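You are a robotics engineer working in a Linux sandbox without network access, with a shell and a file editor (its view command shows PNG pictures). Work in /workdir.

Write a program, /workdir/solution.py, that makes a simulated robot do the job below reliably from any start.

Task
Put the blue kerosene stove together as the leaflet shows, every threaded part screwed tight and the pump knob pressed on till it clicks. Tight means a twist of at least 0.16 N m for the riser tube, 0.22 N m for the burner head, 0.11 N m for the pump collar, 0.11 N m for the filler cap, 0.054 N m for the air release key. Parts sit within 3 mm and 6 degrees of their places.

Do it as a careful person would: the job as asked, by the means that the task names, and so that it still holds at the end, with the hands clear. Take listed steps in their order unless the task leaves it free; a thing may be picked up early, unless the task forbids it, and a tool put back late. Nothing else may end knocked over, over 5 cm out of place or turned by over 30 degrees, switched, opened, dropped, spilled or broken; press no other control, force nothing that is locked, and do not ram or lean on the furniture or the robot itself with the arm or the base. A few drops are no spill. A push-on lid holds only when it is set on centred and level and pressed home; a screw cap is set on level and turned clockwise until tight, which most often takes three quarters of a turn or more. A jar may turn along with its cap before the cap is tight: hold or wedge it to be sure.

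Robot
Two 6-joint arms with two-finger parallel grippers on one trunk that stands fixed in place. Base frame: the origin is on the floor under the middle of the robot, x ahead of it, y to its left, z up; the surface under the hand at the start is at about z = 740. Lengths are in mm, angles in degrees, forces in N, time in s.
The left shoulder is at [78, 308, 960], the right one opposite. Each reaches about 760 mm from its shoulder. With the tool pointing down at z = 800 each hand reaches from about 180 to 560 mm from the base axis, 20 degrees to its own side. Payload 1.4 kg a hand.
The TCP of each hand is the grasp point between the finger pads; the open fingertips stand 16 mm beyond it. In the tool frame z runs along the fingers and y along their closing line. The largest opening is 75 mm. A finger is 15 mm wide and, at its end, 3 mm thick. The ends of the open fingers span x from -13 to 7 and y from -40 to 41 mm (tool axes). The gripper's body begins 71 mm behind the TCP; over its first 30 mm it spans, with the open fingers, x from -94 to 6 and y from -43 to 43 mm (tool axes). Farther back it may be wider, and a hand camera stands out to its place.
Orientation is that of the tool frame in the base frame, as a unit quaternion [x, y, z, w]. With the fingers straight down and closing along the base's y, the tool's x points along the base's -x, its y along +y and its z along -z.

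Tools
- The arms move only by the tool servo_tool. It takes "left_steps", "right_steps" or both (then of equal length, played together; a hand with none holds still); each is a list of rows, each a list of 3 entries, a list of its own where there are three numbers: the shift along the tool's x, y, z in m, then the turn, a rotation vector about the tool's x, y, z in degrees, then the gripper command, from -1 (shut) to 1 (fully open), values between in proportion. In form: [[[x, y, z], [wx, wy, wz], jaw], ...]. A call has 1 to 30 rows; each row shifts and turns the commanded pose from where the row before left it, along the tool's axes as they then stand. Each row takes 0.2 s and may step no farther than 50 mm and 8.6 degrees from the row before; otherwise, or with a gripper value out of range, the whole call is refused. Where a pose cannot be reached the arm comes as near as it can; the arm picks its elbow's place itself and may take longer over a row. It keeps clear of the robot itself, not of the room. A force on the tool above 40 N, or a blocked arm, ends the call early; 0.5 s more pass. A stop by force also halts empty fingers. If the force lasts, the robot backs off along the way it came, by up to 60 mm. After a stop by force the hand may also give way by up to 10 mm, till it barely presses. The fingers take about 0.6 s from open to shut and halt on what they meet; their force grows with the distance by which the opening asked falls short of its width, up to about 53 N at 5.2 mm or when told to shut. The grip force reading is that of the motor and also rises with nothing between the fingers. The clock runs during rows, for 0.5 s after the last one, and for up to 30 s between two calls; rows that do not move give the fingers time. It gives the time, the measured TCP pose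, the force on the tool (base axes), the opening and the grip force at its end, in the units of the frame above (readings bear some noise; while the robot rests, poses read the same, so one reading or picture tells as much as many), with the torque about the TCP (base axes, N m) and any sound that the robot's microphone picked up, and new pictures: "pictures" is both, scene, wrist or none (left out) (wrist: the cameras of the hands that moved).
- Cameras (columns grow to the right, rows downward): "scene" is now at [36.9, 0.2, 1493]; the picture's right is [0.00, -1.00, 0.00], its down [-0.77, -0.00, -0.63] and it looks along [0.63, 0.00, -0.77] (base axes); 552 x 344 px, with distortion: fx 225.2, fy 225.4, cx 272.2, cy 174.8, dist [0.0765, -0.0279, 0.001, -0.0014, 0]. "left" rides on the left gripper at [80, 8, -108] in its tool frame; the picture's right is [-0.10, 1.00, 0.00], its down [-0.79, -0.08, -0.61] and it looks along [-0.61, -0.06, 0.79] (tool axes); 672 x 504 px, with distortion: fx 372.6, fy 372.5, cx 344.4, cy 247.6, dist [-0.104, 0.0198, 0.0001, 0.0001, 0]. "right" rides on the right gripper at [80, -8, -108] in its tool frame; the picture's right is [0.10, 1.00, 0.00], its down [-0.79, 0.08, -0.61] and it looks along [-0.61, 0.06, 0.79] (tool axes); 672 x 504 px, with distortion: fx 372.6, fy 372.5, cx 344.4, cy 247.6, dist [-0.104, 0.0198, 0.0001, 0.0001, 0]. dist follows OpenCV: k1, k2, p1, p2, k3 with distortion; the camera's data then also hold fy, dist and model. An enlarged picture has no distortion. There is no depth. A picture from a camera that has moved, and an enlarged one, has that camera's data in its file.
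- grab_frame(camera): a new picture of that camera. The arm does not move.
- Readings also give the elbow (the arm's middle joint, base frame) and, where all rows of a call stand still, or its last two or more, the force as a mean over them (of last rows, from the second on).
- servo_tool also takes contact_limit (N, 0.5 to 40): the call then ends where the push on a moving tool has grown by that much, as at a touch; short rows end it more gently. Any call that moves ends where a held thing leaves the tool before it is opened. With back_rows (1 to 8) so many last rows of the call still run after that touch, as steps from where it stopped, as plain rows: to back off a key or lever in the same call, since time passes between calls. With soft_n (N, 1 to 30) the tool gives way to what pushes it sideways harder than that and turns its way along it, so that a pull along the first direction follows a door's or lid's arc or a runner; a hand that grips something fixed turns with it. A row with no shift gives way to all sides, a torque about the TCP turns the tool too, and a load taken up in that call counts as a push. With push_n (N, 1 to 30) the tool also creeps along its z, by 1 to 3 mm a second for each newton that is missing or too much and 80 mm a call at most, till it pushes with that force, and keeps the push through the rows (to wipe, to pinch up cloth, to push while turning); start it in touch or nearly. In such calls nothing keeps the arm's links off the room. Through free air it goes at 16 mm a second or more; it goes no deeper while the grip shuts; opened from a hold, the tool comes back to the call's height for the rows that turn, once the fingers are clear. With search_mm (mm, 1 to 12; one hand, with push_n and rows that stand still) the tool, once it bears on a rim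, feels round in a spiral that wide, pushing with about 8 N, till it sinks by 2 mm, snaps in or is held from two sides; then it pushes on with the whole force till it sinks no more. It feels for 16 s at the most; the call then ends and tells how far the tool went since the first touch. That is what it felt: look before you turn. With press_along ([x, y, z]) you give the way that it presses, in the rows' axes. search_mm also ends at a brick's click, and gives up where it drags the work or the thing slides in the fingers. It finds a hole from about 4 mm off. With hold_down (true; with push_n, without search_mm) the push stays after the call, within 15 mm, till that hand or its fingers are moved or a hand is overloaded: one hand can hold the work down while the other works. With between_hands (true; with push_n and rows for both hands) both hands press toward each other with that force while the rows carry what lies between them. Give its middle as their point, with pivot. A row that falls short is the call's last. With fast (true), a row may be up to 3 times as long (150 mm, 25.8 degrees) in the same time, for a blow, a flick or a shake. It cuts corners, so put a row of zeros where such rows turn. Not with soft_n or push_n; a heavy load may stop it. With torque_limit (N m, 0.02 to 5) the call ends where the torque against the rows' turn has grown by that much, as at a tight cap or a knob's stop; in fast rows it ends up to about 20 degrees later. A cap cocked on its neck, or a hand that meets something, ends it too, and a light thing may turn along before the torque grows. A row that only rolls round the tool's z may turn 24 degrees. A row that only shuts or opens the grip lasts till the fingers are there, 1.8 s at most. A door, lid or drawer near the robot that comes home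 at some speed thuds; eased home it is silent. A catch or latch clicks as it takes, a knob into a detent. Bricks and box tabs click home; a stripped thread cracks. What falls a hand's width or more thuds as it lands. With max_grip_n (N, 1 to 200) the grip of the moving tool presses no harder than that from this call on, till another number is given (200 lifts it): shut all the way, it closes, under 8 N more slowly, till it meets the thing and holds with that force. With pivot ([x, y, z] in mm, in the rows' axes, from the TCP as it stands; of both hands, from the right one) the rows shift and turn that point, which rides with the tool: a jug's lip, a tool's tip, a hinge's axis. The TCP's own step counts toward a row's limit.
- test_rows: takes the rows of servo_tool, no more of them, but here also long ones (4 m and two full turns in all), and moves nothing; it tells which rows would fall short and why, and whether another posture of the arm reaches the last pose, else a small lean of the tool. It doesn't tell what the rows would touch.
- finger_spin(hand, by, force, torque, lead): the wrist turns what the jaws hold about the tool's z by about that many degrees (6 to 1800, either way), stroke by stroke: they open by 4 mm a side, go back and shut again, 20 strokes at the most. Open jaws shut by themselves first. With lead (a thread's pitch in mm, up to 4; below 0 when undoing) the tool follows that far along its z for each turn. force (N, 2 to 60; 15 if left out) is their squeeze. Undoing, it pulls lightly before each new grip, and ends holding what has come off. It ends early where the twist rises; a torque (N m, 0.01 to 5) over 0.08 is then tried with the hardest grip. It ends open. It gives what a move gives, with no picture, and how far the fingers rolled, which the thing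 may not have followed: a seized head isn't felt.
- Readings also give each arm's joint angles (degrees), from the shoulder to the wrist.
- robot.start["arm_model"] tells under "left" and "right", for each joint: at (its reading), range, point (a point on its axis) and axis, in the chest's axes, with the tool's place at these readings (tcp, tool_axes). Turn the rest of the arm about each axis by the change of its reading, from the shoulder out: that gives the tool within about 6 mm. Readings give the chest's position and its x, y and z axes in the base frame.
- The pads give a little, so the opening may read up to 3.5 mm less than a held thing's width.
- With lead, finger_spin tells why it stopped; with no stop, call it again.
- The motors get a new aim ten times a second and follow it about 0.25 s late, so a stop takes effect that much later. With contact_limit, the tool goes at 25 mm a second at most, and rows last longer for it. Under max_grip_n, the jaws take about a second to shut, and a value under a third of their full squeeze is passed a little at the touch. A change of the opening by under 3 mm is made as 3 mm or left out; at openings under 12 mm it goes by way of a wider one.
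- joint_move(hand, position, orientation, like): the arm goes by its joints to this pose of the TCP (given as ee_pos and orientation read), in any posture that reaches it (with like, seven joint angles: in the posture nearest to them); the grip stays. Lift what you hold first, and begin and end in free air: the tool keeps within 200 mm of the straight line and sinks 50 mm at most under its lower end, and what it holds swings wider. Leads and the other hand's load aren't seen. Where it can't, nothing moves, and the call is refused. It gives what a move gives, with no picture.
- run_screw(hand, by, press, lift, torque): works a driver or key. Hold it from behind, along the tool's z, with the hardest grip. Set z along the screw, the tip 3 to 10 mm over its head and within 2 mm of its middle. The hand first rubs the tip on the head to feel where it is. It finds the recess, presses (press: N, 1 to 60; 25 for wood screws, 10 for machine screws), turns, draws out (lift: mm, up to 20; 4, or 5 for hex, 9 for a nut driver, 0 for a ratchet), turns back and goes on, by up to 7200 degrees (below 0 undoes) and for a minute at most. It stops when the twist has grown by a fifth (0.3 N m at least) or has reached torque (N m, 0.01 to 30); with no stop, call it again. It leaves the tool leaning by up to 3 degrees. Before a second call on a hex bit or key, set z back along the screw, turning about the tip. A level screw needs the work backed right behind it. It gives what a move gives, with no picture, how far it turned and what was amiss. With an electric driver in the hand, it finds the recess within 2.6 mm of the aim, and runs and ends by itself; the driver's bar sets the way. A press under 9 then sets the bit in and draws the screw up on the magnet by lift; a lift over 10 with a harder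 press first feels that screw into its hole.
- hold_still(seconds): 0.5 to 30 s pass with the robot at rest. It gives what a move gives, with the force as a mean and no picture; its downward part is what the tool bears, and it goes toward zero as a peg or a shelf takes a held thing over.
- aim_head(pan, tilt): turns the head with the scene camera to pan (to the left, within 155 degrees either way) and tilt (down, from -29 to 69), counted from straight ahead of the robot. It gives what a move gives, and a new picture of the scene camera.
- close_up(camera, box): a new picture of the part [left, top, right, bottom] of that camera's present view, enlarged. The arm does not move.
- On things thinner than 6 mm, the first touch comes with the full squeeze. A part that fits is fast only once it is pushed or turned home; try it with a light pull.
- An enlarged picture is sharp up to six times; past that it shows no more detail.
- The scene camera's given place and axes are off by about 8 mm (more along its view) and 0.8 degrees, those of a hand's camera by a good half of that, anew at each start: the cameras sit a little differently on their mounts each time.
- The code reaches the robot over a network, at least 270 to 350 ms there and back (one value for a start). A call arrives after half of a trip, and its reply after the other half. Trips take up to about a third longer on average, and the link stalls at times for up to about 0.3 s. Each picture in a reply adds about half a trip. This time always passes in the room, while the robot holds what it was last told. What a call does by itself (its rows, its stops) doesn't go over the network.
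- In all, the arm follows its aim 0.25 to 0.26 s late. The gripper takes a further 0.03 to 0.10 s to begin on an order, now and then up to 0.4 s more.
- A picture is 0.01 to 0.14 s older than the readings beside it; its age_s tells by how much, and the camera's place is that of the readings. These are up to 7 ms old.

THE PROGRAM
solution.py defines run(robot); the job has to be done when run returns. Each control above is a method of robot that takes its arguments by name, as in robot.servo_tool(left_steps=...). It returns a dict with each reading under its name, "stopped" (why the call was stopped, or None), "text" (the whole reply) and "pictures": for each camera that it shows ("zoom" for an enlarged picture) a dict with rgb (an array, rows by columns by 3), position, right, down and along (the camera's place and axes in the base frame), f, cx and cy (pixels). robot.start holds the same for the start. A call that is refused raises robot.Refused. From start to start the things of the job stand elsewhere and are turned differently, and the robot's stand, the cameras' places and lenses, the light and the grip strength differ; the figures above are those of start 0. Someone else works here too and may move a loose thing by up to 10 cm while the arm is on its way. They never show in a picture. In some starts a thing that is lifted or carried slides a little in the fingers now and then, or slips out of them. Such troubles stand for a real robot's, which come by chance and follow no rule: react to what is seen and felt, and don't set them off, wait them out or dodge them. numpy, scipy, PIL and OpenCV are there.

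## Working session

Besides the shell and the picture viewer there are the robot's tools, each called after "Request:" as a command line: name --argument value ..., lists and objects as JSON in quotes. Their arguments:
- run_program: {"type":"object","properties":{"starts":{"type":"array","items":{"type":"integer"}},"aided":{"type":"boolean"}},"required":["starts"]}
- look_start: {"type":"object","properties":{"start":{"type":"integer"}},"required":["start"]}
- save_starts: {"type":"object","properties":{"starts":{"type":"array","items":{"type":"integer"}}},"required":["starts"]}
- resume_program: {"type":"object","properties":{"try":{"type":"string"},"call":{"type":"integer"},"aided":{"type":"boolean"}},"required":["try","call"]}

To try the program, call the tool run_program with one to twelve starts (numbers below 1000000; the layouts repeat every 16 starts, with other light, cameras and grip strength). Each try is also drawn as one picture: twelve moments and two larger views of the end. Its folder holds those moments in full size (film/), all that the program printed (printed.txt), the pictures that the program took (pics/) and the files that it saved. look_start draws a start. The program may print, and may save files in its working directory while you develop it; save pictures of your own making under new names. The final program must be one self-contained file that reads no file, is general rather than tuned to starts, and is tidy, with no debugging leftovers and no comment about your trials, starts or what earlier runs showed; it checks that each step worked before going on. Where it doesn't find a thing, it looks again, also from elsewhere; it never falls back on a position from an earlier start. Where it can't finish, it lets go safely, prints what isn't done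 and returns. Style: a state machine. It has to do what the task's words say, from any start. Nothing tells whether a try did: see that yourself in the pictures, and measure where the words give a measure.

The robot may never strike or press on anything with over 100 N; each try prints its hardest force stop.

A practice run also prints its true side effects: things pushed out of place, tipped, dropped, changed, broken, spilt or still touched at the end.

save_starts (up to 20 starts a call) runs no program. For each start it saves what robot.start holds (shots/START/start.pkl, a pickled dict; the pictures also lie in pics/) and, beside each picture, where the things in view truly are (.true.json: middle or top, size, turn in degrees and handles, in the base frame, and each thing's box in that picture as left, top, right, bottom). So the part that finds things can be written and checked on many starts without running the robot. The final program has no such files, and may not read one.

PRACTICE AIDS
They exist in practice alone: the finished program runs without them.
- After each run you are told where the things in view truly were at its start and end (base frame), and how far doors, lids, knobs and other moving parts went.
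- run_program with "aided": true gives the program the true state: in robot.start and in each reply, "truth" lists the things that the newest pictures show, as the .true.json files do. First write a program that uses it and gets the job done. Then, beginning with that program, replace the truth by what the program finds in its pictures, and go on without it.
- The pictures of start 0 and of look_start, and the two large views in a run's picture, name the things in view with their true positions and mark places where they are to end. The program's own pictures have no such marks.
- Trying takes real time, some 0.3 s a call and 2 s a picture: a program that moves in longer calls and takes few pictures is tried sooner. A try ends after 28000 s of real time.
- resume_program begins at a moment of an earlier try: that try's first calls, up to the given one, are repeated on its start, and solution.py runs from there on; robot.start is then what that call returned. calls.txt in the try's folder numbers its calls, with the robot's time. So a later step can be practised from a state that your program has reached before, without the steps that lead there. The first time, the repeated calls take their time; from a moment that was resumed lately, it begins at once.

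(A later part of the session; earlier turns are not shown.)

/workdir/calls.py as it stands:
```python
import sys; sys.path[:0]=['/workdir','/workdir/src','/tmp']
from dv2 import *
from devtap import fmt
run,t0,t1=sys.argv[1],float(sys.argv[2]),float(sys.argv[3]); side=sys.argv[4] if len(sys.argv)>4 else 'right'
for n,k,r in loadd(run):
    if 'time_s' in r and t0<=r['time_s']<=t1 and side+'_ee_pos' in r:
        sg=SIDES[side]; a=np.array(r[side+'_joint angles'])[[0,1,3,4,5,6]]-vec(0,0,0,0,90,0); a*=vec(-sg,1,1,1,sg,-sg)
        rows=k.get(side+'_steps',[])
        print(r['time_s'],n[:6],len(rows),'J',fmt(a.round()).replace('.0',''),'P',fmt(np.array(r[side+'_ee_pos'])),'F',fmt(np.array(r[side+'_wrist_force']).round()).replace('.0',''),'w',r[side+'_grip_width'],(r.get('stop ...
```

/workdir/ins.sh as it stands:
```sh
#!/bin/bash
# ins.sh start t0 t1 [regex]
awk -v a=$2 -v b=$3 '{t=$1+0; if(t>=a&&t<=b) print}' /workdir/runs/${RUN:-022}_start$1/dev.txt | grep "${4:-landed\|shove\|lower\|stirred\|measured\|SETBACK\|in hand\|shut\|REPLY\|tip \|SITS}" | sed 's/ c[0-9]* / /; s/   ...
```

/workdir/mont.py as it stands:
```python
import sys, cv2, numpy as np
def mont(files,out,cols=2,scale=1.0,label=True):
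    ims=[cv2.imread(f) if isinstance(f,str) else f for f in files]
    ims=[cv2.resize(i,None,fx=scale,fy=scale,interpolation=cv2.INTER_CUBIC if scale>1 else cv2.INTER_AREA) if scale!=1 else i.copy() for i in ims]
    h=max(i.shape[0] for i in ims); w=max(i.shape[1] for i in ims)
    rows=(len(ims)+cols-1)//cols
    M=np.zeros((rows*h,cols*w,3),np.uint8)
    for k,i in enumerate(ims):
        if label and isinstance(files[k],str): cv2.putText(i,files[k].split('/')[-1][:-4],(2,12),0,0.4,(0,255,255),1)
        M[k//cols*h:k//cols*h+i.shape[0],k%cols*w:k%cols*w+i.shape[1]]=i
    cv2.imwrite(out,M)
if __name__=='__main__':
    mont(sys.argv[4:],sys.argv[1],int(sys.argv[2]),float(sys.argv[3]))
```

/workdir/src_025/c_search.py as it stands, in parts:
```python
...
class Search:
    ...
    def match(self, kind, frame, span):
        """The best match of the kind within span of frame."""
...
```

```bash
cd /workdir; RUN=025 W=170 ./ins.sh 510 965 1050 . | grep -v "view\|pic" | head -70; echo; python3 calls.py 025_start510 1020 1046 left | cut -c1-220
```

```text
966s p84 sight tank 5 [.19 -1.4 .95 -.14 -.03 .19] .92 283
971s p86 sight tank 5 [-.37 -.19 -.57 .21 -.33 -.23] .97 530
971s p86 SITS leg 6 [-.38 -.06 -3.1 .01 -.26 -.15] .97 821 (T [-64 -2.1] 10 164 -180 0)
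971s p86 STATE tick_off
971s p86 STATE fetch
971s p86 ===== pot ring 131MB
977s p87 adopt ((t ring 0 .97 11))
977s p87 align pot ring .86
977s p87 sight pot ring 6 [-.04 -.04 1.4 .29 -.25 -.01] 1 318
977s p87 before left pot ring 10 -1.1 [10.5 -3.7 0 0 0 -2.2]
983s p87 place_at ([-.45 -.97 -3.6] [.38 -.79 .43])
985s p87 REPLY servo_tool {'stopped': 'stopped in row 1 (left hand): the force on the tool passed its limit at 40 N (the readings are from after the stop); the commanded 
986s p87 shut 23.1 [.11 -.66 -1.7] (T [-313.1 251.3] 0 20 12 0)
988s p87 STATE insert
988s p87 tip 0 0 [-.71 .70 0] [-37.9 32.8 73.4 70.1 -8.8 48.6] (-15 -15)
993s p89 in hand [.03 .35 3.3 -.62 -.74 .04] .96 .60 712
993s p89 sight tank 5 [3.1 -1.2 .36 -.46 -.74 .18] .92 352
993s p89 measured [-7.2 -9.8 29.8] 1.4 22.7 (T [10.8 -9.0] 182 204 -91 1)
998s p89 trim 14 [-1.4 -1.5 10.6] 1.2 22.7 (T [2.2 -.54] 161 186 -90 1)
1001s p89 trim 14 [.03 .06 11.7] 2 22.7 (T [.24 .56] 162 189 -90 2)
1003s p89 trim 14 [.51 .16 13.9] 2.1 22.7 (T [.24 .56] 164 191 -90 2)
1005s p89 trim 9 [-.19 .43 8.8] 1.8 22.7 (T [.18 -.44] 158 185 -90 2)
1008s p89 trim 4 [-.84 .82 3.7] 1.9 22.7 (T [.18 -.44] 153 180 -90 2)
1010s p89 trim 4 [-.64 .79 3.7] 1.8 22.7 (T [.18 -.44] 152 180 -90 2)
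1012s p89 trim 4 [.15 -.13 3.2] 1.8 22.7 (T [1.3 1.5] 152 179 -90 2)
1012s p89 STATE release
1017s p89 STATE check
1017s p91 sight tank 5 [.54 -1.2 .42 -.23 -.46 -.08] .97 620
1022s p93 sight tank 5 [-.80 .66 0 .03 -.01 -.44] .98 401
1022s p93 tight route -4
1028s p95 sight tank 5 [-.73 -.35 -.44 .07 -.26 -.16] .97 463
1028s p95 SITS pot ring 6 [.91 2.6 -2 -.27 -.35 .15] .98 1875 (T [1.3 1.5] 152 172 -90 0)
1028s p95 STATE take_again
1032s p96 sight tank 5 [-1.00 -.07 -.16 .05 -.09 -.21] 1 212
1038s p96 place_at ([1.9 -2.6 .06] [.90 -.96 1.7])
1040s p96 shut 24 [1.6 .31 .97] (T [7.1 -1.8] 152 172 -105 0)
1042s p96 REPLY servo_tool {'stopped': 'stopped in row 3 (left hand): the held thing left the tool; the commanded pose is now the measured one', 'stopped in row 3 (left h
1043s p96 SETBACK Trouble('the pot ring has slipped in the fingers')
1043s p96 STATE recover
1049s p96 STATE resume
1049s p96 STATE search

1022.2 servo_ 13 J [-34 15 76 81 -3 -61] P [322.0 70.4 1032.2] F [6 -4 3] w 74.6   step 100 126
1027.9 servo_ 15 J [-51 13 80 81 -0 62] P [300.1 64.6 1023.9] F [6 -4 4] w 74.6   step 65 151
1032.1 servo_ 7 J [-53 22 81 80 -2 35] P [270.7 57.8 967.2] F [1 -1 2] w 49.5   step 85 38
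1034.8 servo_ 5 J [-53 22 84 78 -2 35] P [268.8 58.1 953.6] F [6 -6 2] w 49.5   step 29 8
1036.8 servo_ 6 J [-53 23 92 68 -2 35] P [269.5 54.0 914.3] F [1 1 3] w 49.5   step 57 7
1038.1 servo_ 2 J [-53 24 92 68 -2 35] P [270.0 53.1 913.0] F [-4 6 -2] w 49.5   step 8 1
1039.6 servo_ 2 J [-53 24 91 68 -2 34] P [269.4 51.9 913.8] F [-3 7 -0] w 24.0   step 0 0
1041.6 servo_ 6 J [-53 23 86 74 -1 34] P [272.0 55.2 938.7] F [0 0 1] w 0.0 stopped in row 3 (left hand): the held thing left the tool; the commanded pose is now the   step 62 4
1042.7 joint_ 0 J [-53 23 86 74 -1 34] P [271.6 55.1 938.8] F [-3 2 -1] w 0.0   step 0 0
1044.4 servo_ 3 J [-53 23 86 74 -1 34] P [271.0 54.9 938.8] F [-2 4 -1] w 22.0   step 0 0
```

```bash
cd /workdir; RUN=025 W=170 ./ins.sh 512 1060 1170 "shut\|SETB\|SITS\|STATE\|REPLY\|place_at\|before\|STOP\|trim 4\|measured"; echo; RUN=025 W=170 ./ins.sh 519 820 915 "shut\|SETB\|SITS\|STATE\|REPLY\|place_at\|before\|STOP\|trim 4\|measured"
```

```text
1061s p85 SITS leg 6 [-.45 .19 -2.3 .11 -.21 .10] .96 775 (T [-64.7 1.0] 10 164 -180 0)
1061s p85 STATE tick_off
1061s p85 STATE fetch
1068s p86 before left pot ring 28 1.2 [1.2 3.3 0 0 0 -1.3]
1078s p86 place_at ([2.4 -1.1 -.12] [-2.1 -1.4 -.69] [-2.3 -1 -1.5] [-2 -.78 -1.5] [-.71 -.24 .26])
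1079s p86 shut 25.2 [-.86 -.09 .15] (T [-337.7 309.0] 0 20 14 0)
1082s p86 REPLY servo_tool {'stopped': 'stopped in row 7 (left hand): the held thing left the tool; the commanded pose is now the measured one', 'stopped in row 7 (left h
1083s p86 SETBACK Trouble('the pot ring has slipped in the fingers')
1083s p86 STATE recover
1088s p86 STATE resume
1088s p86 STATE search
1091s p87 STATE resume
1091s p87 STATE examine
1094s p89 STATE resume
1094s p89 STATE fetch
1098s p90 before left pot ring 0 78 [-.93 3.3 0 0 0 -.27]
1102s p90 place_at ([.02 -.62 -3.0])
1104s p90 shut 22.5 [-.55 -.69 -2.8] (T [-333.7 286.0] 0 20 16 0)
1106s p90 STATE insert
1111s p92 measured [-5.3 -5.7 13.6] 2.8 22.5 (T [6.3 -5.0] 164 190 -1 3)
1125s p92 trim 4 [.50 .77 4.5] 1.6 22.5 (T [.30 3.0] 155 180 -1 2)
1127s p92 trim 4 [.71 .83 4.7] 1.6 22.5 (T [.30 3.0] 155 180 -1 2)
1129s p92 trim 4 [.97 .84 4.7] 1.6 22.5 (T [1.3 2.0] 155 180 -1 2)
1131s p92 trim 4 [.80 .66 4.7] 1.6 22.5 (T [1.3 2.0] 154 180 -1 2)
1131s p92 STATE release
1136s p92 STATE check
1147s p98 SITS pot ring 6 [.40 2.1 -2.4 .03 -.58 .19] .99 1983 (T [1.3 2.0] 152 172 -1 0)
1147s p98 STATE take_again
1157s p99 place_at ([-1.8 .73 -2.3] [-.34 .32 1.0])
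1158s p99 shut 26.8 [.05 .18 1.3] (T [2.3 2.0] 152 172 -2 0)
1158s p99 SETBACK Trouble('the fingers have missed the pot ring')
1158s p99 STATE recover
1164s p99 STATE resume
1164s p99 STATE check

820s p73 STATE release
825s p73 STATE check
834s p79 SITS leg 6 [-.49 .07 -3.2 0 .67 .71] .97 745 (T [-62.9 -1.1] 10 164 -180 1)
834s p79 STATE tick_off
834s p79 STATE fetch
839s p80 before left pot ring 0 77 [4.9 -1.3 0 0 0 -1.2]
843s p80 place_at ([.90 -.38 -.93])
845s p80 shut 22.6 [1 -.18 -.52] (T [-246.6 277.9] 0 20 3 0)
847s p80 STATE insert
852s p82 measured [-8.2 -4.2 18.6] 2.2 22.6 (T [4.8 -8.7] 169 194 0 2)
865s p82 trim 4 [-.49 .86 2.4] 2.2 22.6 (T [2.2 .46] 151 178 0 2)
867s p82 trim 4 [-.56 .71 2.3] 2.2 22.6 (T [2.2 .46] 151 178 0 2)
869s p82 trim 4 [-.51 .74 2.3] 2.3 22.6 (T [1.2 .51] 151 178 0 2)
871s p82 trim 4 [-.10 1.1 2.4] 2.3 22.6 (T [1.2 .51] 152 178 0 2)
871s p82 STATE release
876s p82 STATE check
886s p88 SITS pot ring 6 [.47 2 -2.3 0 -.85 .08] .97 2032 (T [1.3 1.5] 152 172 0 0)
886s p88 STATE take_again
896s p89 place_at ([-1.1 1.3 -3.2] [.60 -.65 2.2])
898s p89 shut 26.8 [.12 -.08 2.5] (T [1.2 .51] 152 172 0 0)
898s p89 SETBACK Trouble('the fingers have missed the pot ring')
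898s p89 STATE recover
903s p89 STATE resume
903s p89 STATE check
913s p95 SITS pot ring 6 [.30 -.48 .21 .01 .20 .23] .98 2028 (T [1.2 .51] 152 172 0 0)
913s p95 STATE tick_off
913s p95 STATE fetch
```

```bash
cd /workdir; cat src/c_models.py | sed -n 1,260p
```

```text
from b_vision import *


# ---------------------------------------------------------------------------
# Models of the gripper, the stove and its parts
# ---------------------------------------------------------------------------

TABLE = 740.0


def finger_shapes(width):
    shapes = []
    for side in (1, -1):
        rings = [rectangle(x, sorted(side * (width / 2 + y) for y in across), z)
                 for z, x, across in ((15.5, (-7, 5.6), (0, 2.8)), (-2.7, (-21.6, 3.4), (0.1, 6.6)),
                                      (-45, (-58.8, 6.2), (2.5, 20.3)))]
        shapes += [Loft(rings[1], rings[0], GREY), Loft(rings[2], rings[1], GREY)]
    return shapes


def gripper_shapes(width):
    bases = [Loft(rectangle((-94, 7), sorted((side * (width / 2 + 2), side * (width / 2 + 28))), -62),
                  rectangle((-59, 7), sorted((side * (width / 2 + 2), side * (width / 2 + 21))), -45), GREY)
             for side in (1, -1)]
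    return finger_shapes(width) + bases + [block((-94, 8), (-width / 2 - 30, width / 2 + 30), (-110, -58), GREY)]


def hole(radius, at):
    return Lathe([(radius, 0), (radius, 0.02), (0, 0.02)], HOLE, at, rims=[1])


DRUM = vec(164.3, 0, 0)
NECK = vec(164.3, -30.2, 118.0)
BARREL = vec(164.3, 30.2, 122.0)
SOCKETS = [flat_pose(77.6 * toward(angle) + UP * 43.2, angle) for angle in (60, 180, 300)]


def tank_shapes():
    corner = math.degrees(math.acos((94 - 66.3) / DRUM[0]))
    outline = [94 * toward(a) for a in np.linspace(corner, 360 - corner, 50)]
    outline += [DRUM + 66.3 * toward(a) for a in np.linspace(-corner, corner, 34)]
    pipe = [3.95 * toward(a) for a in np.arange(22.5, 360, 45)]
    shapes = [prism(outline, 7, 9.4, BLUE, uprights=False),
              Lathe([(59.8, 9.4), (59.8, 103.4), (61.7, 103.4), (61.7, 104), (0, 104)], BLUE, DRUM, rims=[3]),
              Lathe([(13.6, 9.4), (13.6, 30.7), (2.8, 30.7), (2.8, 39), (0, 39)], BRASS, rims=[0, 1]),
              prism(pipe, 12.6, 105, BRASS, pose((0, 0, 20.6), turn([0, 90, 0]))),
              Lathe([(10.25, -14), (10.25, 0), (0, 0)], BRASS, NECK),
              hole(7.5, NECK),
              Lathe([(11.05, -18), (11.05, 0), (0, 0)], BRASS, BARREL),
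              hole(7.6, BARREL)]
    for socket in SOCKETS:
        shapes += [block((-8.37, 8.37), (-7.39, 7.39), (-33.8, 0), BLUE, socket),
                   block((-4.84, 4.84), (-3.84, 3.84), (0, 0.02), HOLE, socket)]
    return shapes


def hexagon(across, z):
    return [across / math.sqrt(3) * toward(angle) + UP * z for angle in range(30, 390, 60)]


def holds(point, width, yaws=range(0, 360, 15)):
    return [(flat_pose(point, yaw), width) for yaw in yaws]


class Kind:
    """A sort of part; period is the turn after which it looks the same, falls are the angles at which it can lie.

    Its holds (frame, width) are places where the fingers can close on it, along the frame's y.
    Its posts (x, y, z, radius) are upright cylinders that stand for it in checks of clearance.
    """

    def __init__(self, name, shapes, radius, height, holds=(), period=0, posts=None, middle=None, falls=()):
        self.name, self.shapes, self.radius, self.height = name, shapes, radius, height
        self.holds, self.period = holds, period
        self.posts = np.array([(0, 0, 0, radius), (0, 0, height, radius)] if posts is None else posts, float)
        self.material = shapes[0].material
        self.middle = UP * height / 2 if middle is None else vec(*middle)
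        self.reach = max(norm(shape.middle - self.middle) + shape.reach for shape in shapes)
        self.large = self.reach > 45
        self.corners = np.vstack([shape.corners for shape in shapes])
        self.upright, self.rest, self.angle = self, np.eye(4), 0
        self.ways = [self] + [Toppled(self, angle, *holds[-1]) for angle in falls]

    def grounded(self, rotation):
        """The pose in which the part, turned so, touches the ground, with its middle over the origin."""
        frame = pose(rotation=rotation) @ pose(-self.middle)
        return shifted(frame, -apply(frame, self.corners)[:, 2].min() * UP)


class Toppled(Kind):
    """A sort of part as it lies when it has fallen over toward the x of a hold; rest is the upright sort's pose in it."""

    def __init__(self, upright, angle, hold, width):
        rest = upright.grounded(turn([0, angle, 0]) @ hold[:3, :3].T)
        waist = apply(rest, hold[:3, 3])
        waist[2] = max(waist[2], 8.5) if waist[2] > 5 or angle == 180 else 6
        ways = holds(waist, width) if angle == 180 else holds(waist, width, (0, 180))
        super().__init__(upright.name, [Moved(shape, rest) for shape in upright.shapes], upright.radius,
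                         apply(rest, upright.corners)[:, 2].max(), ways, 360 * (angle != 180), posts_at(upright, rest))
        self.upright, self.rest, self.angle = upright, rest, abs(angle)


def posts_at(kind, frame):
    posts = np.c_[apply(frame, kind.posts[:, :3]), kind.posts[:, 3]]
    posts[:, 2] += posts[:, 3] * math.sin(math.radians(lean_of(frame)))
    return posts


def bored(radius, depth):
    """The start of a profile with a bore from below."""
    return [(0, depth), (radius, depth), (radius, 0)]


RISER = Kind('riser tube', [
    Lathe(bored(3, 9) + [(13.15, 0), (13.15, 5.8), (9, 10), (9, 18.8)], BRASS, rims=[2, 3, 4]),
    Loft(hexagon(25.4, 18.8), hexagon(25.4, 37), BRASS), Loft(hexagon(25.4, 37), hexagon(20.8, 39.1), BRASS, False),
    Lathe([(10, 39.1), (10, 45), (3.85, 45), (3.85, 56.2), (3, 57), (0, 57)], BRASS, rims=[1, 2, 4])],
    14.7, 57, holds(26 * UP, 25.4, range(30, 390, 60)), 60,
    [(0, 0, 0, 14), (0, 0, 22, 14), (0, 0, 45, 14), (0, 0, 57, 4)])
CUP = Kind('priming cup', [
    Lathe([(4.4, 0), (20, 0), (25, 7.3), (25, 12.8), (23, 12.8), (20.7, 2.6), (4.4, 2.6), (4.4, 0)], BRASS,
          rims=range(7))], 25, 13, holds(10.5 * UP, 50), falls=[180])
HEAD = Kind('burner head', [
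    Lathe(bored(4, 9) + [(12, 0), (12, 20), (24.1, 24.6), (25.1, 33.6), (25.1, 40.4), (21.4, 40.4), (21.4, 33.8),
                         (6, 33.8), (6, 44.9), (4.5, 45.9), (0, 45.9)], BRASS, rims=[2, 3, 5, 6, 7, 8, 10, 12])],
    25.1, 46, holds(35 * UP, 50.2), posts=[(0, 0, 0, 25), (0, 0, 40.3, 25), (0, 0, 46, 6)], falls=[64, 165])
INNER_CAP = Kind('inner burner cap', [
    Lathe([(10.8, 15.6), (9.3, 18), (0, 18)], STEEL, rims=[0]), Lathe([(10.8, 0), (10.8, 15.6)], MIRROR, rims=[0]),
    Lathe(bored(8, 15) + [(10.8, 0)], STEEL, rims=[2])], 10.7, 18, holds(15 * UP, 21.4), falls=[90, 180])
OUTER_CAP = Kind('outer burner cap', [
    Lathe([(0, 24), (18.5, 24), (18.5, 1.3), (20.5, 1.3), (20.7, 25.4), (20.1, 26.8), (0, 26.8)], BLACK, rims=[1, 2, 3, 5])],
    20.7, 28, holds(19 * UP, 41.4), falls=[90, 180])
LEG = Kind('leg', [
    block((-4.9, 4.9), (-3.8, 3.8), (0, 154.5), BLACK), block((-31.6, -4.9), (-3.8, 3.8), (135, 144), BLACK)],
    6, 154.5, holds(135 * UP, 7.6, (0, 180)) + holds((-13.35, 0, 139.5), 36.5, (90, 270)), 360,
    [(0, 0, z, 6) for z in range(0, 150, 14)] + [(0, 0, 154.5, 6)] + [(x, 0, 144, 5.5) for x in (-10, -19, -28)],
    falls=[90, -90])
RING = Kind('pot ring', [Lathe([(43.1, 0), (70, 0), (70, 3.5), (43.1, 3.5), (43.1, 0)], BLACK)]
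            + [block((45.4, 68), (-3.5, 3.5), (3.5, 19.6), BLACK, flat_pose((0, 0, 0), a)) for a in range(0, 360, 90)],
            70, 20, [hold for a in range(0, 360, 90) for hold in holds(56.7 * toward(a) + 14 * UP, 24, (a - 90, a + 90))],
            90, [(*56 * toward(a)[:2], 4 if a % 90 else 20, 14) for a in range(0, 360, 10)])
FILLER_CAP = Kind('filler cap', [
    Lathe(bored(10.5, 12) + [(16.5, 0), (16.5, 16.8), (3, 16.8), (3, 23.3), (2, 24), (0, 24)], BRASS, rims=[1, 2, 3, 4, 7])],
    16.5, 24, holds(11.5 * UP, 33), posts=[(0, 0, 0, 16.5), (0, 0, 17, 16.5), (0, 0, 24, 3)], falls=[101, 154])
KEY = Kind('air release key', [
    Lathe(bored(3.2, 7) + [(7.4, 0), (7.4, 9.5), (0, 9.5)], BRASS, rims=[2, 3, 4]),
    block((-11.6, 11.6), (-2.1, 2.1), (10.3, 22), BRASS)],
    12, 22, holds(23.8 * UP, 4.2, (0, 180)) + holds(16 * UP, 23.2, (90, 270)), 180, falls=[111])
PLUNGER = Kind('pump plunger', [
    Lathe([(0, 0.5), (7.65, 0.5), (7.65, 14.7), (0, 14.7)], DARK_WOOD),
    Lathe([(2.5, 14.7), (2.5, 100), (0, 100)], MIRROR, rims=[1])], 7.65, 100, holds(86 * UP, 5.4),
    posts=[(0, 0, 0, 7.65), (0, 0, 14.7, 7.65)] + [(0, 0, z, 3) for z in range(20, 101, 10)], falls=[93])
COLLAR = Kind('pump collar', [
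    Lathe(bored(11.3, 11) + [(16, 0), (16, 14.5), (15.6, 15), (0, 15)], BRASS, rims=[1, 2, 3, 4]),
    hole(3.65, (0, 0, 15)), hole(3.65, (0, 0, 10.9))], 16, 15, holds(11.5 * UP, 32), falls=[90, 180])
KNOB = Kind('pump knob', [
    Lathe([(0, 0), (5.1, 0), (12.9, 7.7), (12.9, 20), (11.3, 22), (0, 22)], RED, rims=[1, 2, 3, 4]),
    hole(2.8, (0, 0, -0.1))], 12.9, 22, holds(14 * UP, 25.8), falls=[45, 90, 180])
RISER.ways.append(Toppled(RISER, 90, pose(26 * UP), 28))
KEY.ways.append(Toppled(KEY, 63, pose((-5, 0, 19.5)), 4.2))
for way in LEG.ways[1:]:
    way.holds = way.holds + holds((0, 0, 8.5), 9.8, (0, 180))
RACK = Kind('rack', [
    block((-100, 100), (-29.7, 54.5), (0, 8.1), DARK_WOOD), block((-100, 100), (-15.8, 16), (8.1, 37.3), DARK_WOOD),
    hole(7.75, (75, 0, 37.3))], 110, 37.3, period=360,
    posts=[(x, 0, 37.3, 20) for x in range(-88, 89, 22)] + [(x, y, 8.1, 26) for x in range(-80, 81, 32) for y in (-8, 33)])
RACK_LEGS = [flat_pose((x, 0, 9), -90) for x in (25, -25, -75)]
RACK_PLUNGER = pose((75, 0, 10))
TANK = Kind('tank', tank_shapes(), 165, 122, period=360, middle=(70, 0, 40), posts=[
    (0, 0, 9.4, 94), (82, 0, 9.4, 80), (*DRUM[:2], 9.4, 66.3), (*DRUM[:2], 104, 61.7), (*NECK, 10.3), (*BARREL, 11),
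    (0, 0, 30.7, 13.6), (0, 0, 39, 4)] + [(*socket[:3, 3], 10) for socket in SOCKETS]
    + [(x, 0, 24.6, 6) for x in range(20, 105, 10)])
LOOSE_KINDS = (HEAD, CUP, RISER, FILLER_CAP, COLLAR, KEY, INNER_CAP, OUTER_CAP, KNOB, RING)
LONG_KINDS = (LEG, PLUNGER)


def loaded_rack(legs):
    shapes = RACK.shapes + [Moved(shape, frame) for frame in legs for shape in LEG.shapes]
    return Kind('rack', shapes, 110, 100 if legs else 37, period=360)


class Thing:
    """A part and where it is thought to be: on its own, or at local in what carries it.

    While it counts as fallen, the way in which it rests is in doubt.
    """

    def __init__(self, kind, local, carrier=None, known=True):
        self.kind, self.local, self.carrier = kind, local, carrier
        self.known, self.fallen = known, False

    @property
    def frame(self):
        return self.local if self.carrier is None else self.carrier.frame @ self.local

    @property
    def place(self):
        return self.frame[:3, 3]

    @property
    def middle(self):
        return apply(self.frame, self.kind.middle)

    @property
    def posts(self):
        return posts_at(self.kind, self.frame)

    @property
    def ways(self):
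        return self.kind.upright.ways if self.fallen else [self.kind]

    def set(self, frame, kind=None):
        self.kind, self.local, self.carrier, self.known = kind or self.kind, frame, None, True

    def lay(self, frame):
        """It is let go in this pose on the table, and falls into the nearest way of resting."""
        kind = min(self.kind.ways, key=lambda way: (abs(way.angle - lean_of(frame) + 2), -way.rest[2, :3] @ frame[2, :3]))
        axis = 2 if kind.angle else 0
        self.set(standing([*apply(frame, self.kind.middle)[:2], heading(frame[:3, axis]) - heading(kind.rest[:3, axis])]), kind)
        self.fallen = lean_of(frame) > 5

    def doubt(self):
        """It was not found by touch: a loose part is to be looked at again, one already in doubt to be searched for."""
        if self.fallen:
            self.lose()
        self.fallen = self.carrier is None

    def lose(self):
        self.local, self.kind, self.carrier = standing([*self.middle[:2], 0]), self.kind.upright, None
        self.known, self.fallen = False, True


def standing(place, floor=TABLE):
    return flat_pose((place[0], place[1], floor), place[2])


@lru_cache(maxsize=None)
def hull_points(width):
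    """Points on the outside of the gripper and its camera, about 10 mm apart where they may come near things."""
    points = []
    for z in np.r_[15.5, 8, np.arange(-2.7, -57, -9)]:
        back = np.interp(-z, [-15.5, 2.7, 45, 57], [-7, -21.6, -58.8, -75])
        outer = np.interp(-z, [-15.5, 2.7, 45, 57], [2.8, 6.6, 20.3, 26])
        for x in np.linspace(back, 5.6, int((5.6 - back) / 10) + 2):
            points += [(x, side * (width / 2 + y), z) for side in (1, -1) for y in (0, outer)]
    across = max(width / 2 + 29, 46)
    points += [(x, y, -60) for x in np.linspace(-94, 7, 8) for y in np.linspace(-across, across, 9)]
    points += [(x, y, z) for x in (-94, -44, 7) for y in (-44, 0, 44) for z in (-85, -110, -140, -175)]
    camera = ((40, -90), (40, -125), (66, -95), (91, -97), (108, -120), (84, -138))
    points += [(x, y, z) for x, z in camera for y in (-24, 0, 24)]
    return np.array(points)


def gap_between(points, posts):
    """The least distance from points (x, y, z, radius) to posts; below zero where they overlap."""
    if not len(posts):
        return 1e3
    side = np.hypot(points[:, None, 0] - posts[:, 0], points[:, None, 1] - posts[:, 1]) - posts[:, 3] - points[:, 3:]
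    over = points[:, None, 2] - posts[:, 2]
    return float((np.hypot(np.maximum(side, 0), np.maximum(over, 0)) + np.minimum(np.maximum(side, over), 0)).min())
```

```bash
cd /workdir; ls runs/025_start510/p | sed -n 90,100p; ls runs/025_start510; python3 mont.py v/a.png 2 1 $(ls runs/025_start510/p/* | sed -n '95,98p')
```

```text
090_l.png
091_lz.png
092_l.png
093_lz.png
094_l.png
095_lz.png
096_l.png
097_l.png
098_s.png
099_sz.png
100_sz.png
calls.txt
dev.txt
film
film.png
log.pkl
p
pics
printed.txt
solution.py
```

View /workdir/v/a.png

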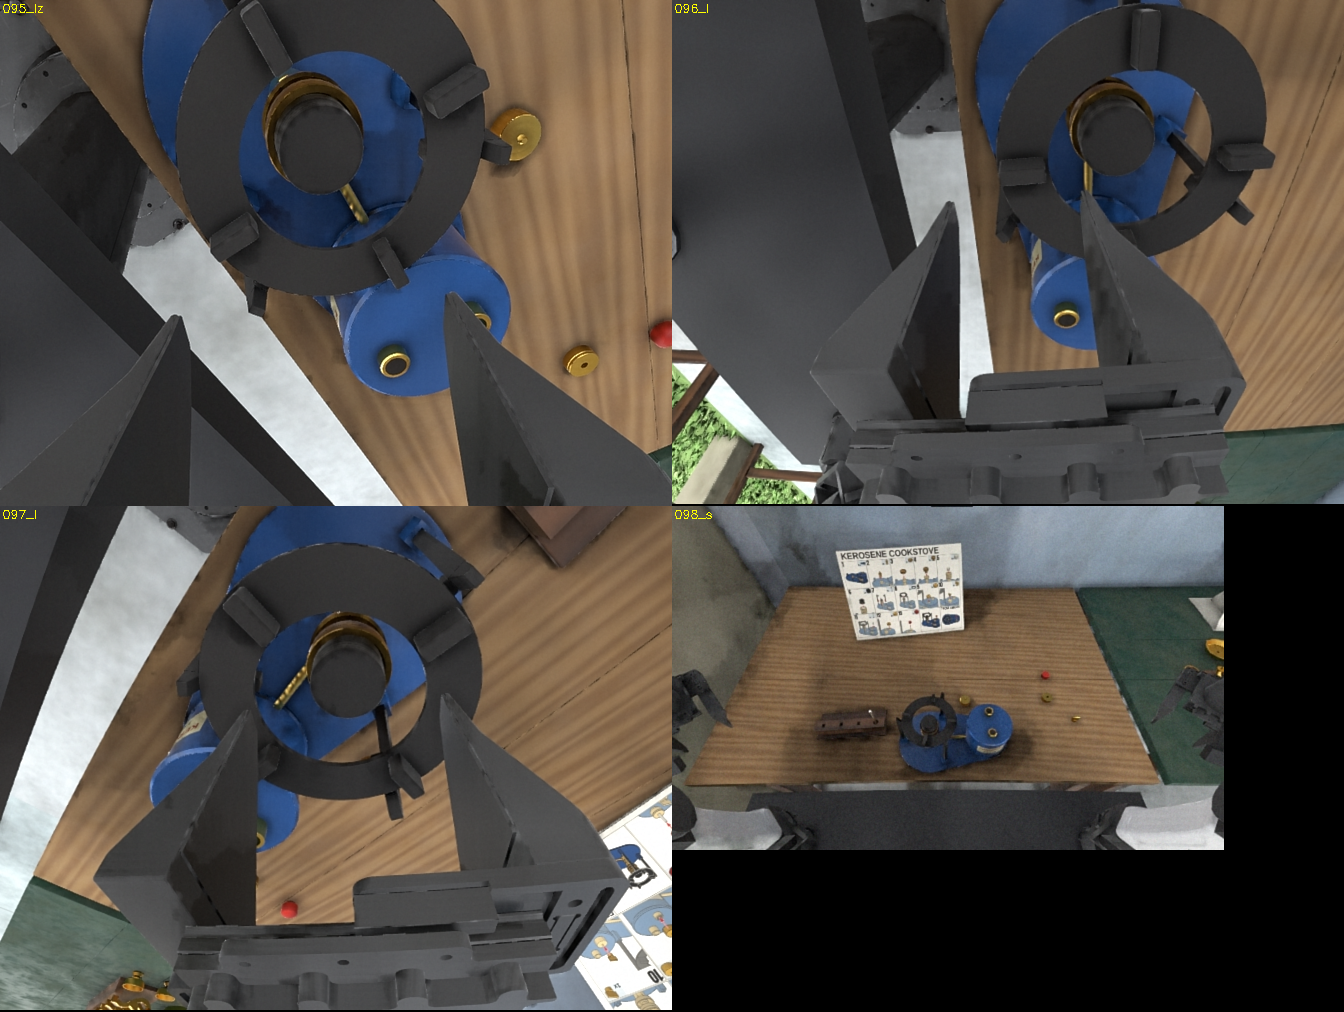

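```bash
cd /workdir; cat > rg.py <<'E'
import re,glob,sys
import numpy as np
def nums(s): return [float(x) for x in re.findall(r'-?\d*\.?\d+',s)]
for f in sorted(glob.glob(f'runs/{sys.argv[1]}/dev.txt')):
    st=f.split('start')[1][:3]; on=False; tr=None; inh=None
    for l in open(f):
        m=re.match(r'(\d+)s c\d+ p\d+ +(.*)',l)
        if not m: continue
        s=m[2]
        if s.startswith('====='): on='pot ring' in s
        if not on: continue
        if s.startswith('before'): b=s.split()[4:6]
        if s.startswith('shut'): w=nums(s)[0]
        if s.startswith('tip'): J=nums(s)[5:11]
        if s.startswith('in hand'): inh=nums(s)
        if s.startswith('measured'): M=nums(s); errs=[]
        if s.startswith('trim'): tr=nums(s)[1:]; errs.append((tr[5]+tr[1], tr[6]-tr[0]))
        if s.startswith('SITS pot') and tr:
            n=nums(s)
            print(st,m[1].rjust(4),'pitch',b[0].rjust(2),'J0,5 %4.0f %4.0f'%(J[0],J[5]),'w',w,'inh',np.round(inh[:6],1),'M err %.1f %.1f'%(M[5]+M[1],M[6]-M[0]),'trim err',np.round(np.mean(errs,0),1) if errs else '','last (tank) %.1f %.1f'%(-tr[1],tr[0]),'T',tr[5:7],'chk',n[1:3],'T',n[9:11]); tr=None
E
python3 rg.py '025_*'
```

```text
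508 1028 pitch 28 J0,5  -36   59 w 25.8 inh [-0.9  1.2 -0.1  1.  -0.1  2.7] M err 0.4 -0.4 trim err [-1.3  1.6] last (tank) -0.0 -0.0 T [-1.7, 2.3] chk [-1.4, 2.4] T [-0.71, 2.4]
508 1088 pitch 28 J0,5  -48  -40 w 22.6 inh [ 0.5 -0.1 -0.6  0.  -0.1  0.1] M err -0.1 1.0 trim err [ 1.6 -0.4] last (tank) -0.7 -0.2 T [0.7, -0.41] chk [0.95, -0.17] T [1.7, -0.27]
509  930 pitch  0 J0,5  -43   43 w 22.6 inh [-0.   0.   3.5 -0.3  0.2  0. ] M err 0.4 -1.2 trim err [0.3 0.3] last (tank) -0.7 -0.9 T [0.27, 0.37] chk [-0.46, 1.6] T [0.27, 0.37]
510 1028 pitch 10 J0,5  -38   49 w 23.1 inh [ 0.   0.4  3.3 -0.6 -0.7  0. ] M err 1.0 -1.8 trim err [0.7 0.4] last (tank) 0.1 0.1 T [1.3, 1.5] chk [0.91, 2.6] T [1.3, 1.5]
511  919 pitch  0 J0,5  -55   33 w 22.6 inh [ 1.5 -0.  -0.7  0.1 -0.2 -0.2] M err 0.7 0.5 trim err [1.5 2. ] last (tank) -1.4 -0.1 T [1.3, 1.7] chk [0.35, 2.2] T [1.3, 2.7]
511  968 pitch  0 J0,5  -55   33 w 22.6 inh [ 0.  -0.1 -0.8  0.2 -0.2  0.3] M err 1.5 0.1 trim err [ 2. -2.] last (tank) -1.0 0.1 T [0.97, -2.3] chk [-0.27, -1.4] T [0.05, -1.2]
512 1147 pitch  0 J0,5  -56   36 w 22.5 inh [ 0.2 -0.2  6.2  1.1 -0.5  0.3] M err 0.6 0.3 trim err [0.9 2.1] last (tank) -0.7 0.8 T [1.3, 2.0] chk [0.4, 2.1] T [1.3, 2.0]
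512 1233 pitch  0 J0,5  -56   37 w 22.8 inh [-0.1 -0.  -1.  -0.2  0.2  0.1] M err 0.5 -0.3 trim err [ 1.3 -3. ] last (tank) -0.4 0.7 T [1.3, -2.0] chk [-0.09, -2.4] T [0.3, -2.0]
512 1292 pitch  0 J0,5  -56   37 w 22.5 inh [ 0.4 -0.1 -0.9  0.3  0.3 -0.1] M err 0.4 0.4 trim err [ 0.7 -0.4] last (tank) -0.6 -0.2 T [0.3, 0.0] chk [-0.46, -0.61] T [0.3, -1.0]
513 1033 pitch 28 J0,5  -45   40 w 22.4 inh [-1.2 -0.2  0.2 -0.3 -2.2 -0.4] M err -1.2 -0.3 trim err [-0.7 -0.2] last (tank) 0.1 1.0 T [0.19, 0.75] chk [-1.4, 1.3] T [-0.81, 0.82]
513 1091 pitch 28 J0,5  -54   35 w 24.4 inh [ 5.5 -1.4 -1.7 -0.2  0.2 -2.9] M err 0.5 0.1 trim err [ 1.5 -0.7] last (tank) -0.1 -0.2 T [1.1, -0.31] chk [1.2, 0.58] T [1.1, -0.31]
514  899 pitch 28 J0,5  -48   42 w 22.4 inh [ 0.  -0.1  0.1 -0.  -1.8 -0. ] M err 0.9 -0.5 trim err [ 0.2 -0.2] last (tank) 0.8 1.0 T [0.28, 0.81] chk [0.13, 1.8] T [0.28, 0.81]
515  842 pitch 28 J0,5  -35   48 w 24.5 inh [-3.5  0.6  0.7 -0.   2.   0. ] M err 0.3 0.1 trim err [-0.2  1.6] last (tank) -0.4 -0.1 T [-0.74, 1.8] chk [-1.3, 1.1] T [-0.74, 1.8]
516 1043 pitch 20 J0,5  -52   35 w 22.4 inh [ 1.4 -0.1 -0.1  0.2 -0.6 -0.2] M err 0.4 0.5 trim err [ 0.3 -0.7] last (tank) -0.5 0.2 T [0.31, -1.2] chk [-0.08, -0.71] T [-0.69, -1.2]
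517 1027 pitch 35 J0,5  -45   27 w 24.8 inh [-1.  -0.4  3.4  1.8 -0.7  2. ] M err -2.2 2.2 trim err [-0.7  2.3] last (tank) 0.2 0.1 T [-0.55, 2.2] chk [-0.62, 2.2] T [-0.55, 2.2]
517 1082 pitch 35 J0,5  -51   26 w 22.8 inh [-0.9 -0.2 -0.4  0.2  0.3  0.1] M err -0.6 0.3 trim err [ 0.3 -2.6] last (tank) -1.0 -0.5 T [-1.5, -2.7] chk [-0.91, -2.5] T [-1.5, -2.7]
517 1139 pitch 35 J0,5  -51   26 w 22.8 inh [ 1.7 -0.2 -1.2 -0.9 -0.4 -2.3] M err -1.3 -0.1 trim err [ 1.  -1.3] last (tank) -1.5 -0.4 T [-0.33, -1.9] chk [-0.25, -1.6] T [-0.33, -1.9]
518  923 pitch 28 J0,5  -47   38 w 22.7 inh [-0.2  0.1 -0.6 -0.  -1.6  0.6] M err 0.8 0.5 trim err [0.6 1.6] last (tank) -0.6 -0.0 T [0.3, 1.0] chk [-0.45, 1.5] T [0.3, 1.0]
519  886 pitch  0 J0,5  -54   32 w 22.6 inh [ 0.4 -0.4  0.1  0.3 -0.3 -0. ] M err 0.6 -0.5 trim err [2.6 0.9] last (tank) -1.1 -0.1 T [1.2, 0.51] chk [0.47, 2.0] T [1.3, 1.5]
```

```bash
cd /workdir; for s in "511 968 1020" "515 842 895" "516 1043 1090" "517 1139 1200"; do set -- $s; RUN=025 W=150 ./ins.sh $1 $2 $3 "shut\|SETB\|REPLY\|place_at\|before\|put \|tip \|recogn"; echo; done
```

```text
978s p101 before right filler cap 0 -31.9 [.75 -5.3 0 0 0 0]
984s p101 place_at ([-2.5 -.87 -3.9] [.58 1.5 1.9])
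986s p101 shut 31.3 [.91 1.5 2.2] (T [122.7 133.5] 0 24 -46 0)
988s p101 SETBACK Trouble('the seat of the filler cap is out of reach')
998s p101 put filler cap 0 [484.6 -152.2 740.0] (T [203.7 158.9] 0 24 -87 0)
1002s p103 recognise filler cap 0 ((0 0 .96 .73 61) (101 -57 .87 .17 -52) (154 -36 .95 .33 -16) (154 141 .90 .30 -25)) (T [203.7 158.9] 0 24 -87 0)
1006s p104 before right filler cap 0 .50 [.03 2.2 0 0 0 0]
1012s p104 place_at ([-1.5 3 -1.4] [1.2 1.4 3.5] [.64 -1.8 -.25])
1014s p104 shut 31 [-.07 -2.1 -1.4] (T [201.7 159.1] 1 25 -89 0)
1016s p104 tip 5 0 [-.79 -.61 0] [37.7 12.5 113.3 44.7 1.9 4.2] (-120 90)

853s p87 before right filler cap 0 -24.4 [-.22 -4.2 0 0 0 0]
862s p87 place_at ([7.5 1.5 -.02] [-3.5 -1.8 -.73] [2 1.6 1.6] [-9.7 -4.2 -7.7] [3.8 2.6 2.2])
864s p87 shut 31.8 [5.6 3.6 2.4] (T [143.2 139.1] 0 24 -102 0)
866s p87 SETBACK Trouble('the seat of the filler cap is out of reach')
876s p87 put filler cap 0 [485.3 -151.5 740.0] (T [206.1 149.8] 0 24 -142 0)
880s p89 recognise filler cap 0 ((0 0 .97 .75 70) (101 0 .90 .18 -55) (154 -33 .96 .33 -17) (154 150 .92 .27 -34)) (T [206.1 149.8] 0 24 -142 0)
884s p90 before right filler cap 0 5.6 [-2.4 2.2 0 0 0 0]
891s p90 place_at ([-1.4 .15 -3.2] [3.1 .77 4.1] [1.3 .23 1.2])
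893s p90 shut 31.5 [1 .62 .76] (T [207.1 150.7] 0 24 -143 0)
895s p90 tip 5 0 [-.81 -.59 0] [36.1 14.1 111.8 45.7 -1.1 3.9] (-120 90)

1053s p106 before right filler cap 0 -37.4 [.96 -.78 0 0 0 0]
1059s p106 place_at ([4.4 .35 1.6] [1.1 -.14 2.1])
1061s p106 shut 31.5 [.69 -.17 2.1] (T [123 135.0] 0 24 -42 0)
1063s p106 SETBACK Trouble('the seat of the filler cap is out of reach')
1074s p106 put filler cap 0 [484.8 -150.3 740.0] (T [203.4 166.4] 0 24 -102 0)
1078s p108 recognise filler cap 0 ((0 0 .96 .73 60) (101 -30 .86 .21 -45) (154 -36 .95 .35 -12) (154 138 .90 .25 -35)) (T [203.4 166.4] 0 24 -102 0)
1082s p109 before right filler cap 0 -2 [-2.7 .56 0 0 0 0]
1088s p109 place_at ([-.19 1.6 -2.6] [-1.6 .97 -.14])
1090s p109 shut 31.5 [-1.6 .30 .69] (T [204.4 166.4] 0 24 -103 0)

1150s p119 REPLY servo_tool {'right hand out of reach, approached as far as the arm can': "row 22 (row 22: the arm would meet the robot's body; short 
1152s p120 before right filler cap 0 -108.2 [-.14 2.9 0 0 0 0]
1153s p120 REPLY servo_tool {'right hand out of reach, approached as far as the arm can': "row 1 (row 1: the arm would meet the robot's body; short by
1155s p120 REPLY servo_tool {'right hand out of reach, approached as far as the arm can': "row 1 (row 1: the arm would meet the robot's body; short by
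1157s p120 REPLY servo_tool {'right hand out of reach, approached as far as the arm can': "row 1 (row 1: the arm would meet the robot's body; short by
1160s p120 REPLY servo_tool {'right hand out of reach, approached as far as the arm can': "row 1 (row 1: the arm would meet the robot's body; short by
1162s p120 REPLY servo_tool {'right hand out of reach, approached as far as the arm can': "row 1 (row 1: the arm would meet the robot's body; short by
1164s p120 REPLY servo_tool {'right hand out of reach, approached as far as the arm can': "row 1 (row 1: the arm would meet the robot's body; short by
1165s p120 place_at ([-5.4 -11.8 -61.4] [-5.2 -11.8 -60.1] [-5.3 -11.9 -60.1] [-5.3 -12.2 -60.0] [-5.3 -11.9 -59.5])
1167s p120 shut 0 [-5.2 -12.1 -59.6] (T [114.9 -132.3] 0 24 -60 0)
1167s p120 SETBACK Trouble('the fingers have missed the filler cap')
1174s p120 REPLY servo_tool {'right hand out of reach, approached as far as the arm can': "row 2 (row 2: the arm would meet the robot's body; short by
1175s p121 before right filler cap 0 -108.3 [-.83 .44 0 0 0 0]
1177s p121 REPLY servo_tool {'right hand out of reach, approached as far as the arm can': "row 1 (row 1: the arm would meet the robot's body; short by
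1179s p121 REPLY servo_tool {'right hand out of reach, approached as far as the arm can': "row 1 (row 1: the arm would meet the robot's body; short by
1181s p121 REPLY servo_tool {'right hand out of reach, approached as far as the arm can': "row 1 (row 1: the arm would meet the robot's body; short by
1183s p121 REPLY servo_tool {'right hand out of reach, approached as far as the arm can': "row 1 (row 1: the arm would meet the robot's body; short by
1186s p121 REPLY servo_tool {'right hand out of reach, approached as far as the arm can': "row 1 (row 1: the arm would meet the robot's body; short by
1188s p121 REPLY servo_tool {'right hand out of reach, approached as far as the arm can': "row 1 (row 1: the arm would meet the robot's body; short by
1189s p121 place_at ([-7.9 -9.6 -56.0] [-8 -9.6 -56.1] [-8 -9.6 -56.1] [-8 -9.8 -56.1] [-8.2 -9.9 -56.1])
1190s p121 shut 0 [-8.3 -9.9 -56.1] (T [114.9 -132.3] 0 24 -60 0)
1190s p121 SETBACK Trouble('the fingers have missed the filler cap')
1199s p123 recognise filler cap 0 ((0 0 .96 .70 34) (101 147 .75 .22 -25) (154 123 .93 .44 5) (154 -54 .90 .29 -16)) (T [114.9 -132.3] 0 24 -60 0)
```

```bash
cd /workdir; python3 tr.py '025_*' outer plunger
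```

```text
outer  508  616 try0 4/180 slid  land  16.8 sh 2 4 15                   TRUE z  0 r0.0 t0 - 24
outer  508  634 try1 4/180 slid  land   6.7 sh 2 2 14                   TRUE z  0 r0.0 t0 - 18
outer  508  654 try2 4/180 slid  land   6.5 sh 1 12 13                  TRUE z  0 r0.0 t0 - 20
outer  508  674 try3 4/180 slid  land   6.6 sh 1 2 14                   TRUE z  0 r0.0 t0 - 20
outer  508  689 try4 4/180 slid  land   6.2 sh 1 2 15                   TRUE z  0 r0.0 t0 - 15
outer  508  712 try5 4/180 slid  land  16.7 sh 1 2 3 19                 TRUE z  0 r0.0 t0 - 23
outer  508  735 try6 4/180       land   4.3 sh 2 7 7       set   2.2 end   1.8 r2.9   TRUE z  4 r0.8 t1 Y 23
outer  509  628 try0 4/180       land   6.0 sh 1 2 6 7     set   5.6 end   0.6 r3.7 w TRUE z  2 r1.8 t0 Y 27
outer  510  670 try0 4/180       land   6.3 sh 0 2 8       set  -0.7 end  -1.6 r4.5   TRUE z  0 r1.9 t2 Y 23
outer  511  657 try0 4/180       land   4.5 sh 2 2 9 11    set   4.2 end   3.3 r9.3   TRUE z  8 r7.5 t0 - 27
outer  511  681 try1 4/180       land   4.7 sh 1 4 6 7     set  -1.2 end  -2.0 r3.6   TRUE z  2 r1.4 t1 Y 24
outer  512  635 try0 4/180 slid  land  17.5 sh 2 4 6 13                 TRUE z  0 r0.0 t0 - 26
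outer  512  663 try1 4/180       land   5.9 sh 1 2 12 12   set   6.2 end   5.7 r4.7 w TRUE z  6 r5.7 t4 - 28
outer  512  685 try2 4/180 slid  land   6.1 sh 2 2 13                   TRUE z  0 r0.0 t0 - 22
outer  512  703 try3 4/180 slid  land   6.8 sh 1 2 11 13                TRUE z  0 r0.0 t0 - 18
outer  512  722 try4 4/180 slid  land   6.7 sh 1 2 3 15                 TRUE z  0 r0.0 t0 - 19
outer  512  743 try5 4/180 slid  land   6.6 sh -0 2 2 15                TRUE z  0 r0.0 t0 - 21
outer  512  796 try6 4/180 slid  land   6.8 sh 1 2 14                   TRUE z  0 r0.0 t0 - 53
outer  512  822 try0 4/180       land  16.3 sh 1 10        set   6.0 end   6.2 r1.4 w TRUE z  8 r3.0 t2 - 26
outer  512  846 try1 4/180       land   5.2 sh 2 5 8 8     set  -1.7 end  -1.8 r2.2   TRUE z  0 r0.3 t1 Y 24
outer  513  694 try0 4/180       land   5.6 sh 1 7 8       set   1.3 end   0.4 r4.4   TRUE z  2 r0.3 t1 Y 24
outer  514  652 try0 4/180       land   7.5 sh 1 2 7       set   0.5 end  -0.7 r3.7   TRUE z  0 r0.3 t0 Y 22
outer  515  593 try0 4/180       land   5.7 sh 1 6         set  -1.6 end  -2.3 r4.4   TRUE z  0 r0.3 t0 Y 22
outer  516  605 try0 4/180       land   6.2 sh 1 2 8       set  -0.8 end  -1.4 r3.9   TRUE z  0 r0.3 t1 Y 23
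outer  517  690 try0 4/180       land  15.5 sh 4           set   4.9 end   0.6 r4.2 w TRUE z  4 r1.9 t0 Y 24
outer  518  694 try0 4/180       land   6.0 sh 1 4 8 8     set  -1.2 end  -1.7 r3.4   TRUE z  0 r0.3 t2 Y 24
outer  519  647 try0 4/180       land  13.8 sh 7           set  -2.3 end  -3.7 r3.6   TRUE z  0 r1.3 t0 Y 22
pump p 508 1379 try0 8/0         land  64.5 sh 2           set  60.8 end  44.5 r1.9 w TRUE z 44 r0.9 t1 Y 19
pump p 509 1250 try0 8/0         land  60.8 sh 0 0 0 1 6   set  53.4 end  45.2 r2.7   TRUE z 46 r1.0 t1 Y 28
pump p 510 1554 try0 8/0         land  61.8 sh -0 -0 0 0 3 set  61.6 end  55.9 r2.0 w TRUE z 55 r1.1 t1 Y 28
pump p 511 1285 try0 8/0         land  60.9 sh 1 1 1 2 6   set  55.8 end  53.6 r2.9   TRUE z 54 r1.8 t0 Y 27
pump p 512 1618 try0 8/0         land  61.9 sh 0 1 1 2 2   set  61.5 end  47.9 r3.4 w TRUE z 47 r2.4 t1 Y 32
pump p 513 1382 try0 8/0         land  60.8 sh 0 0 1 2 2   set  60.5 end  61.8 r6.5 w TRUE z 62 r6.7 t1 - 32
pump p 513 1412 try1 8/0         land  61.0 sh 0 0 1 1 2   set  60.8 end  61.9 r6.2 w TRUE z 62 r5.5 t1 - 30
pump p 513 1443 try2 8/0         land  61.2 sh 0 0 1 1 2   set  61.4 end  61.9 r8.1 w TRUE z 62 r7.4 t1 - 31
pump p 513 1467 try3 8/0         land  66.7 sh 6           set  61.5 end  63.4 r6.3 w TRUE z 62 r6.8 t1 - 20
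pump p 513 1496 try4 8/0         land  62.6 sh 0 0 1 1 2   set  62.5 end  63.0 r6.6 w TRUE z 62 r6.9 t1 - 29
pump p 513 1526 try5 8/0         land  62.1 sh 0 0 1 1 2   set  62.1 end  62.9 r7.5 w TRUE z 62 r6.9 t1 - 30
pump p 513 1558 try6 8/0         land  61.9 sh 0 0 1 1 6   set  59.5 end  63.5 r3.9 w TRUE z 62 r4.6 t1 - 32
pump p 513 1585 try0 8/0         land  60.6 sh 0 0 0 4     set  56.0 end  53.7 r0.5   TRUE z 53 r2.9 t1 Y 23
pump p 514 1185 try0 8/0         land  62.5 sh 0 0 0 0 1   set  62.1 end  46.3 r2.5 w TRUE z 44 r1.6 t1 Y 27
pump p 515 1162 try0 8/0         land  60.6 sh 0 0 1 5     set  58.5 end  42.6 r2.4 w TRUE z 41 r1.8 t1 Y 26
pump p 516 1361 try0 8/0         land  59.8 sh -0 -0 0 0 6 set  56.0 end  49.2 r3.5   TRUE z 51 r1.6 t1 Y 24
pump p 517 1496 try0 8/0         land  63.4 sh 0 0 0 1 1   set  63.2 end  63.8 r13.2 w TRUE z 62 r14.2 t1 - 32
pump p 517 1523 try1 8/0         land  63.3 sh 0 1 1 3 4   set  63.0 end  64.1 r5.1 w TRUE z 62 r6.2 t1 - 27
pump p 517 1550 try2 8/0         land  63.4 sh 0 0 0 1 1   set  63.0 end  62.5 r4.9 w TRUE z 62 r7.2 t1 - 27
pump p 517 1582 try3 8/0         land  63.2 sh 0 0 1 1 1   set  63.0 end  54.9 r1.6 w TRUE z 52 r2.0 t1 Y 28
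pump p 518 1210 try0 8/0         land  61.4 sh 0 0 1 7     set  53.8 end  50.9 r2.2   TRUE z 50 r1.2 t1 Y 23
pump p 519 1203 try0 8/0         land  62.4 sh 0 0 0 0 2   set  62.3 end  44.8 r4.0 w TRUE z 43 r2.3 t1 Y 29
```

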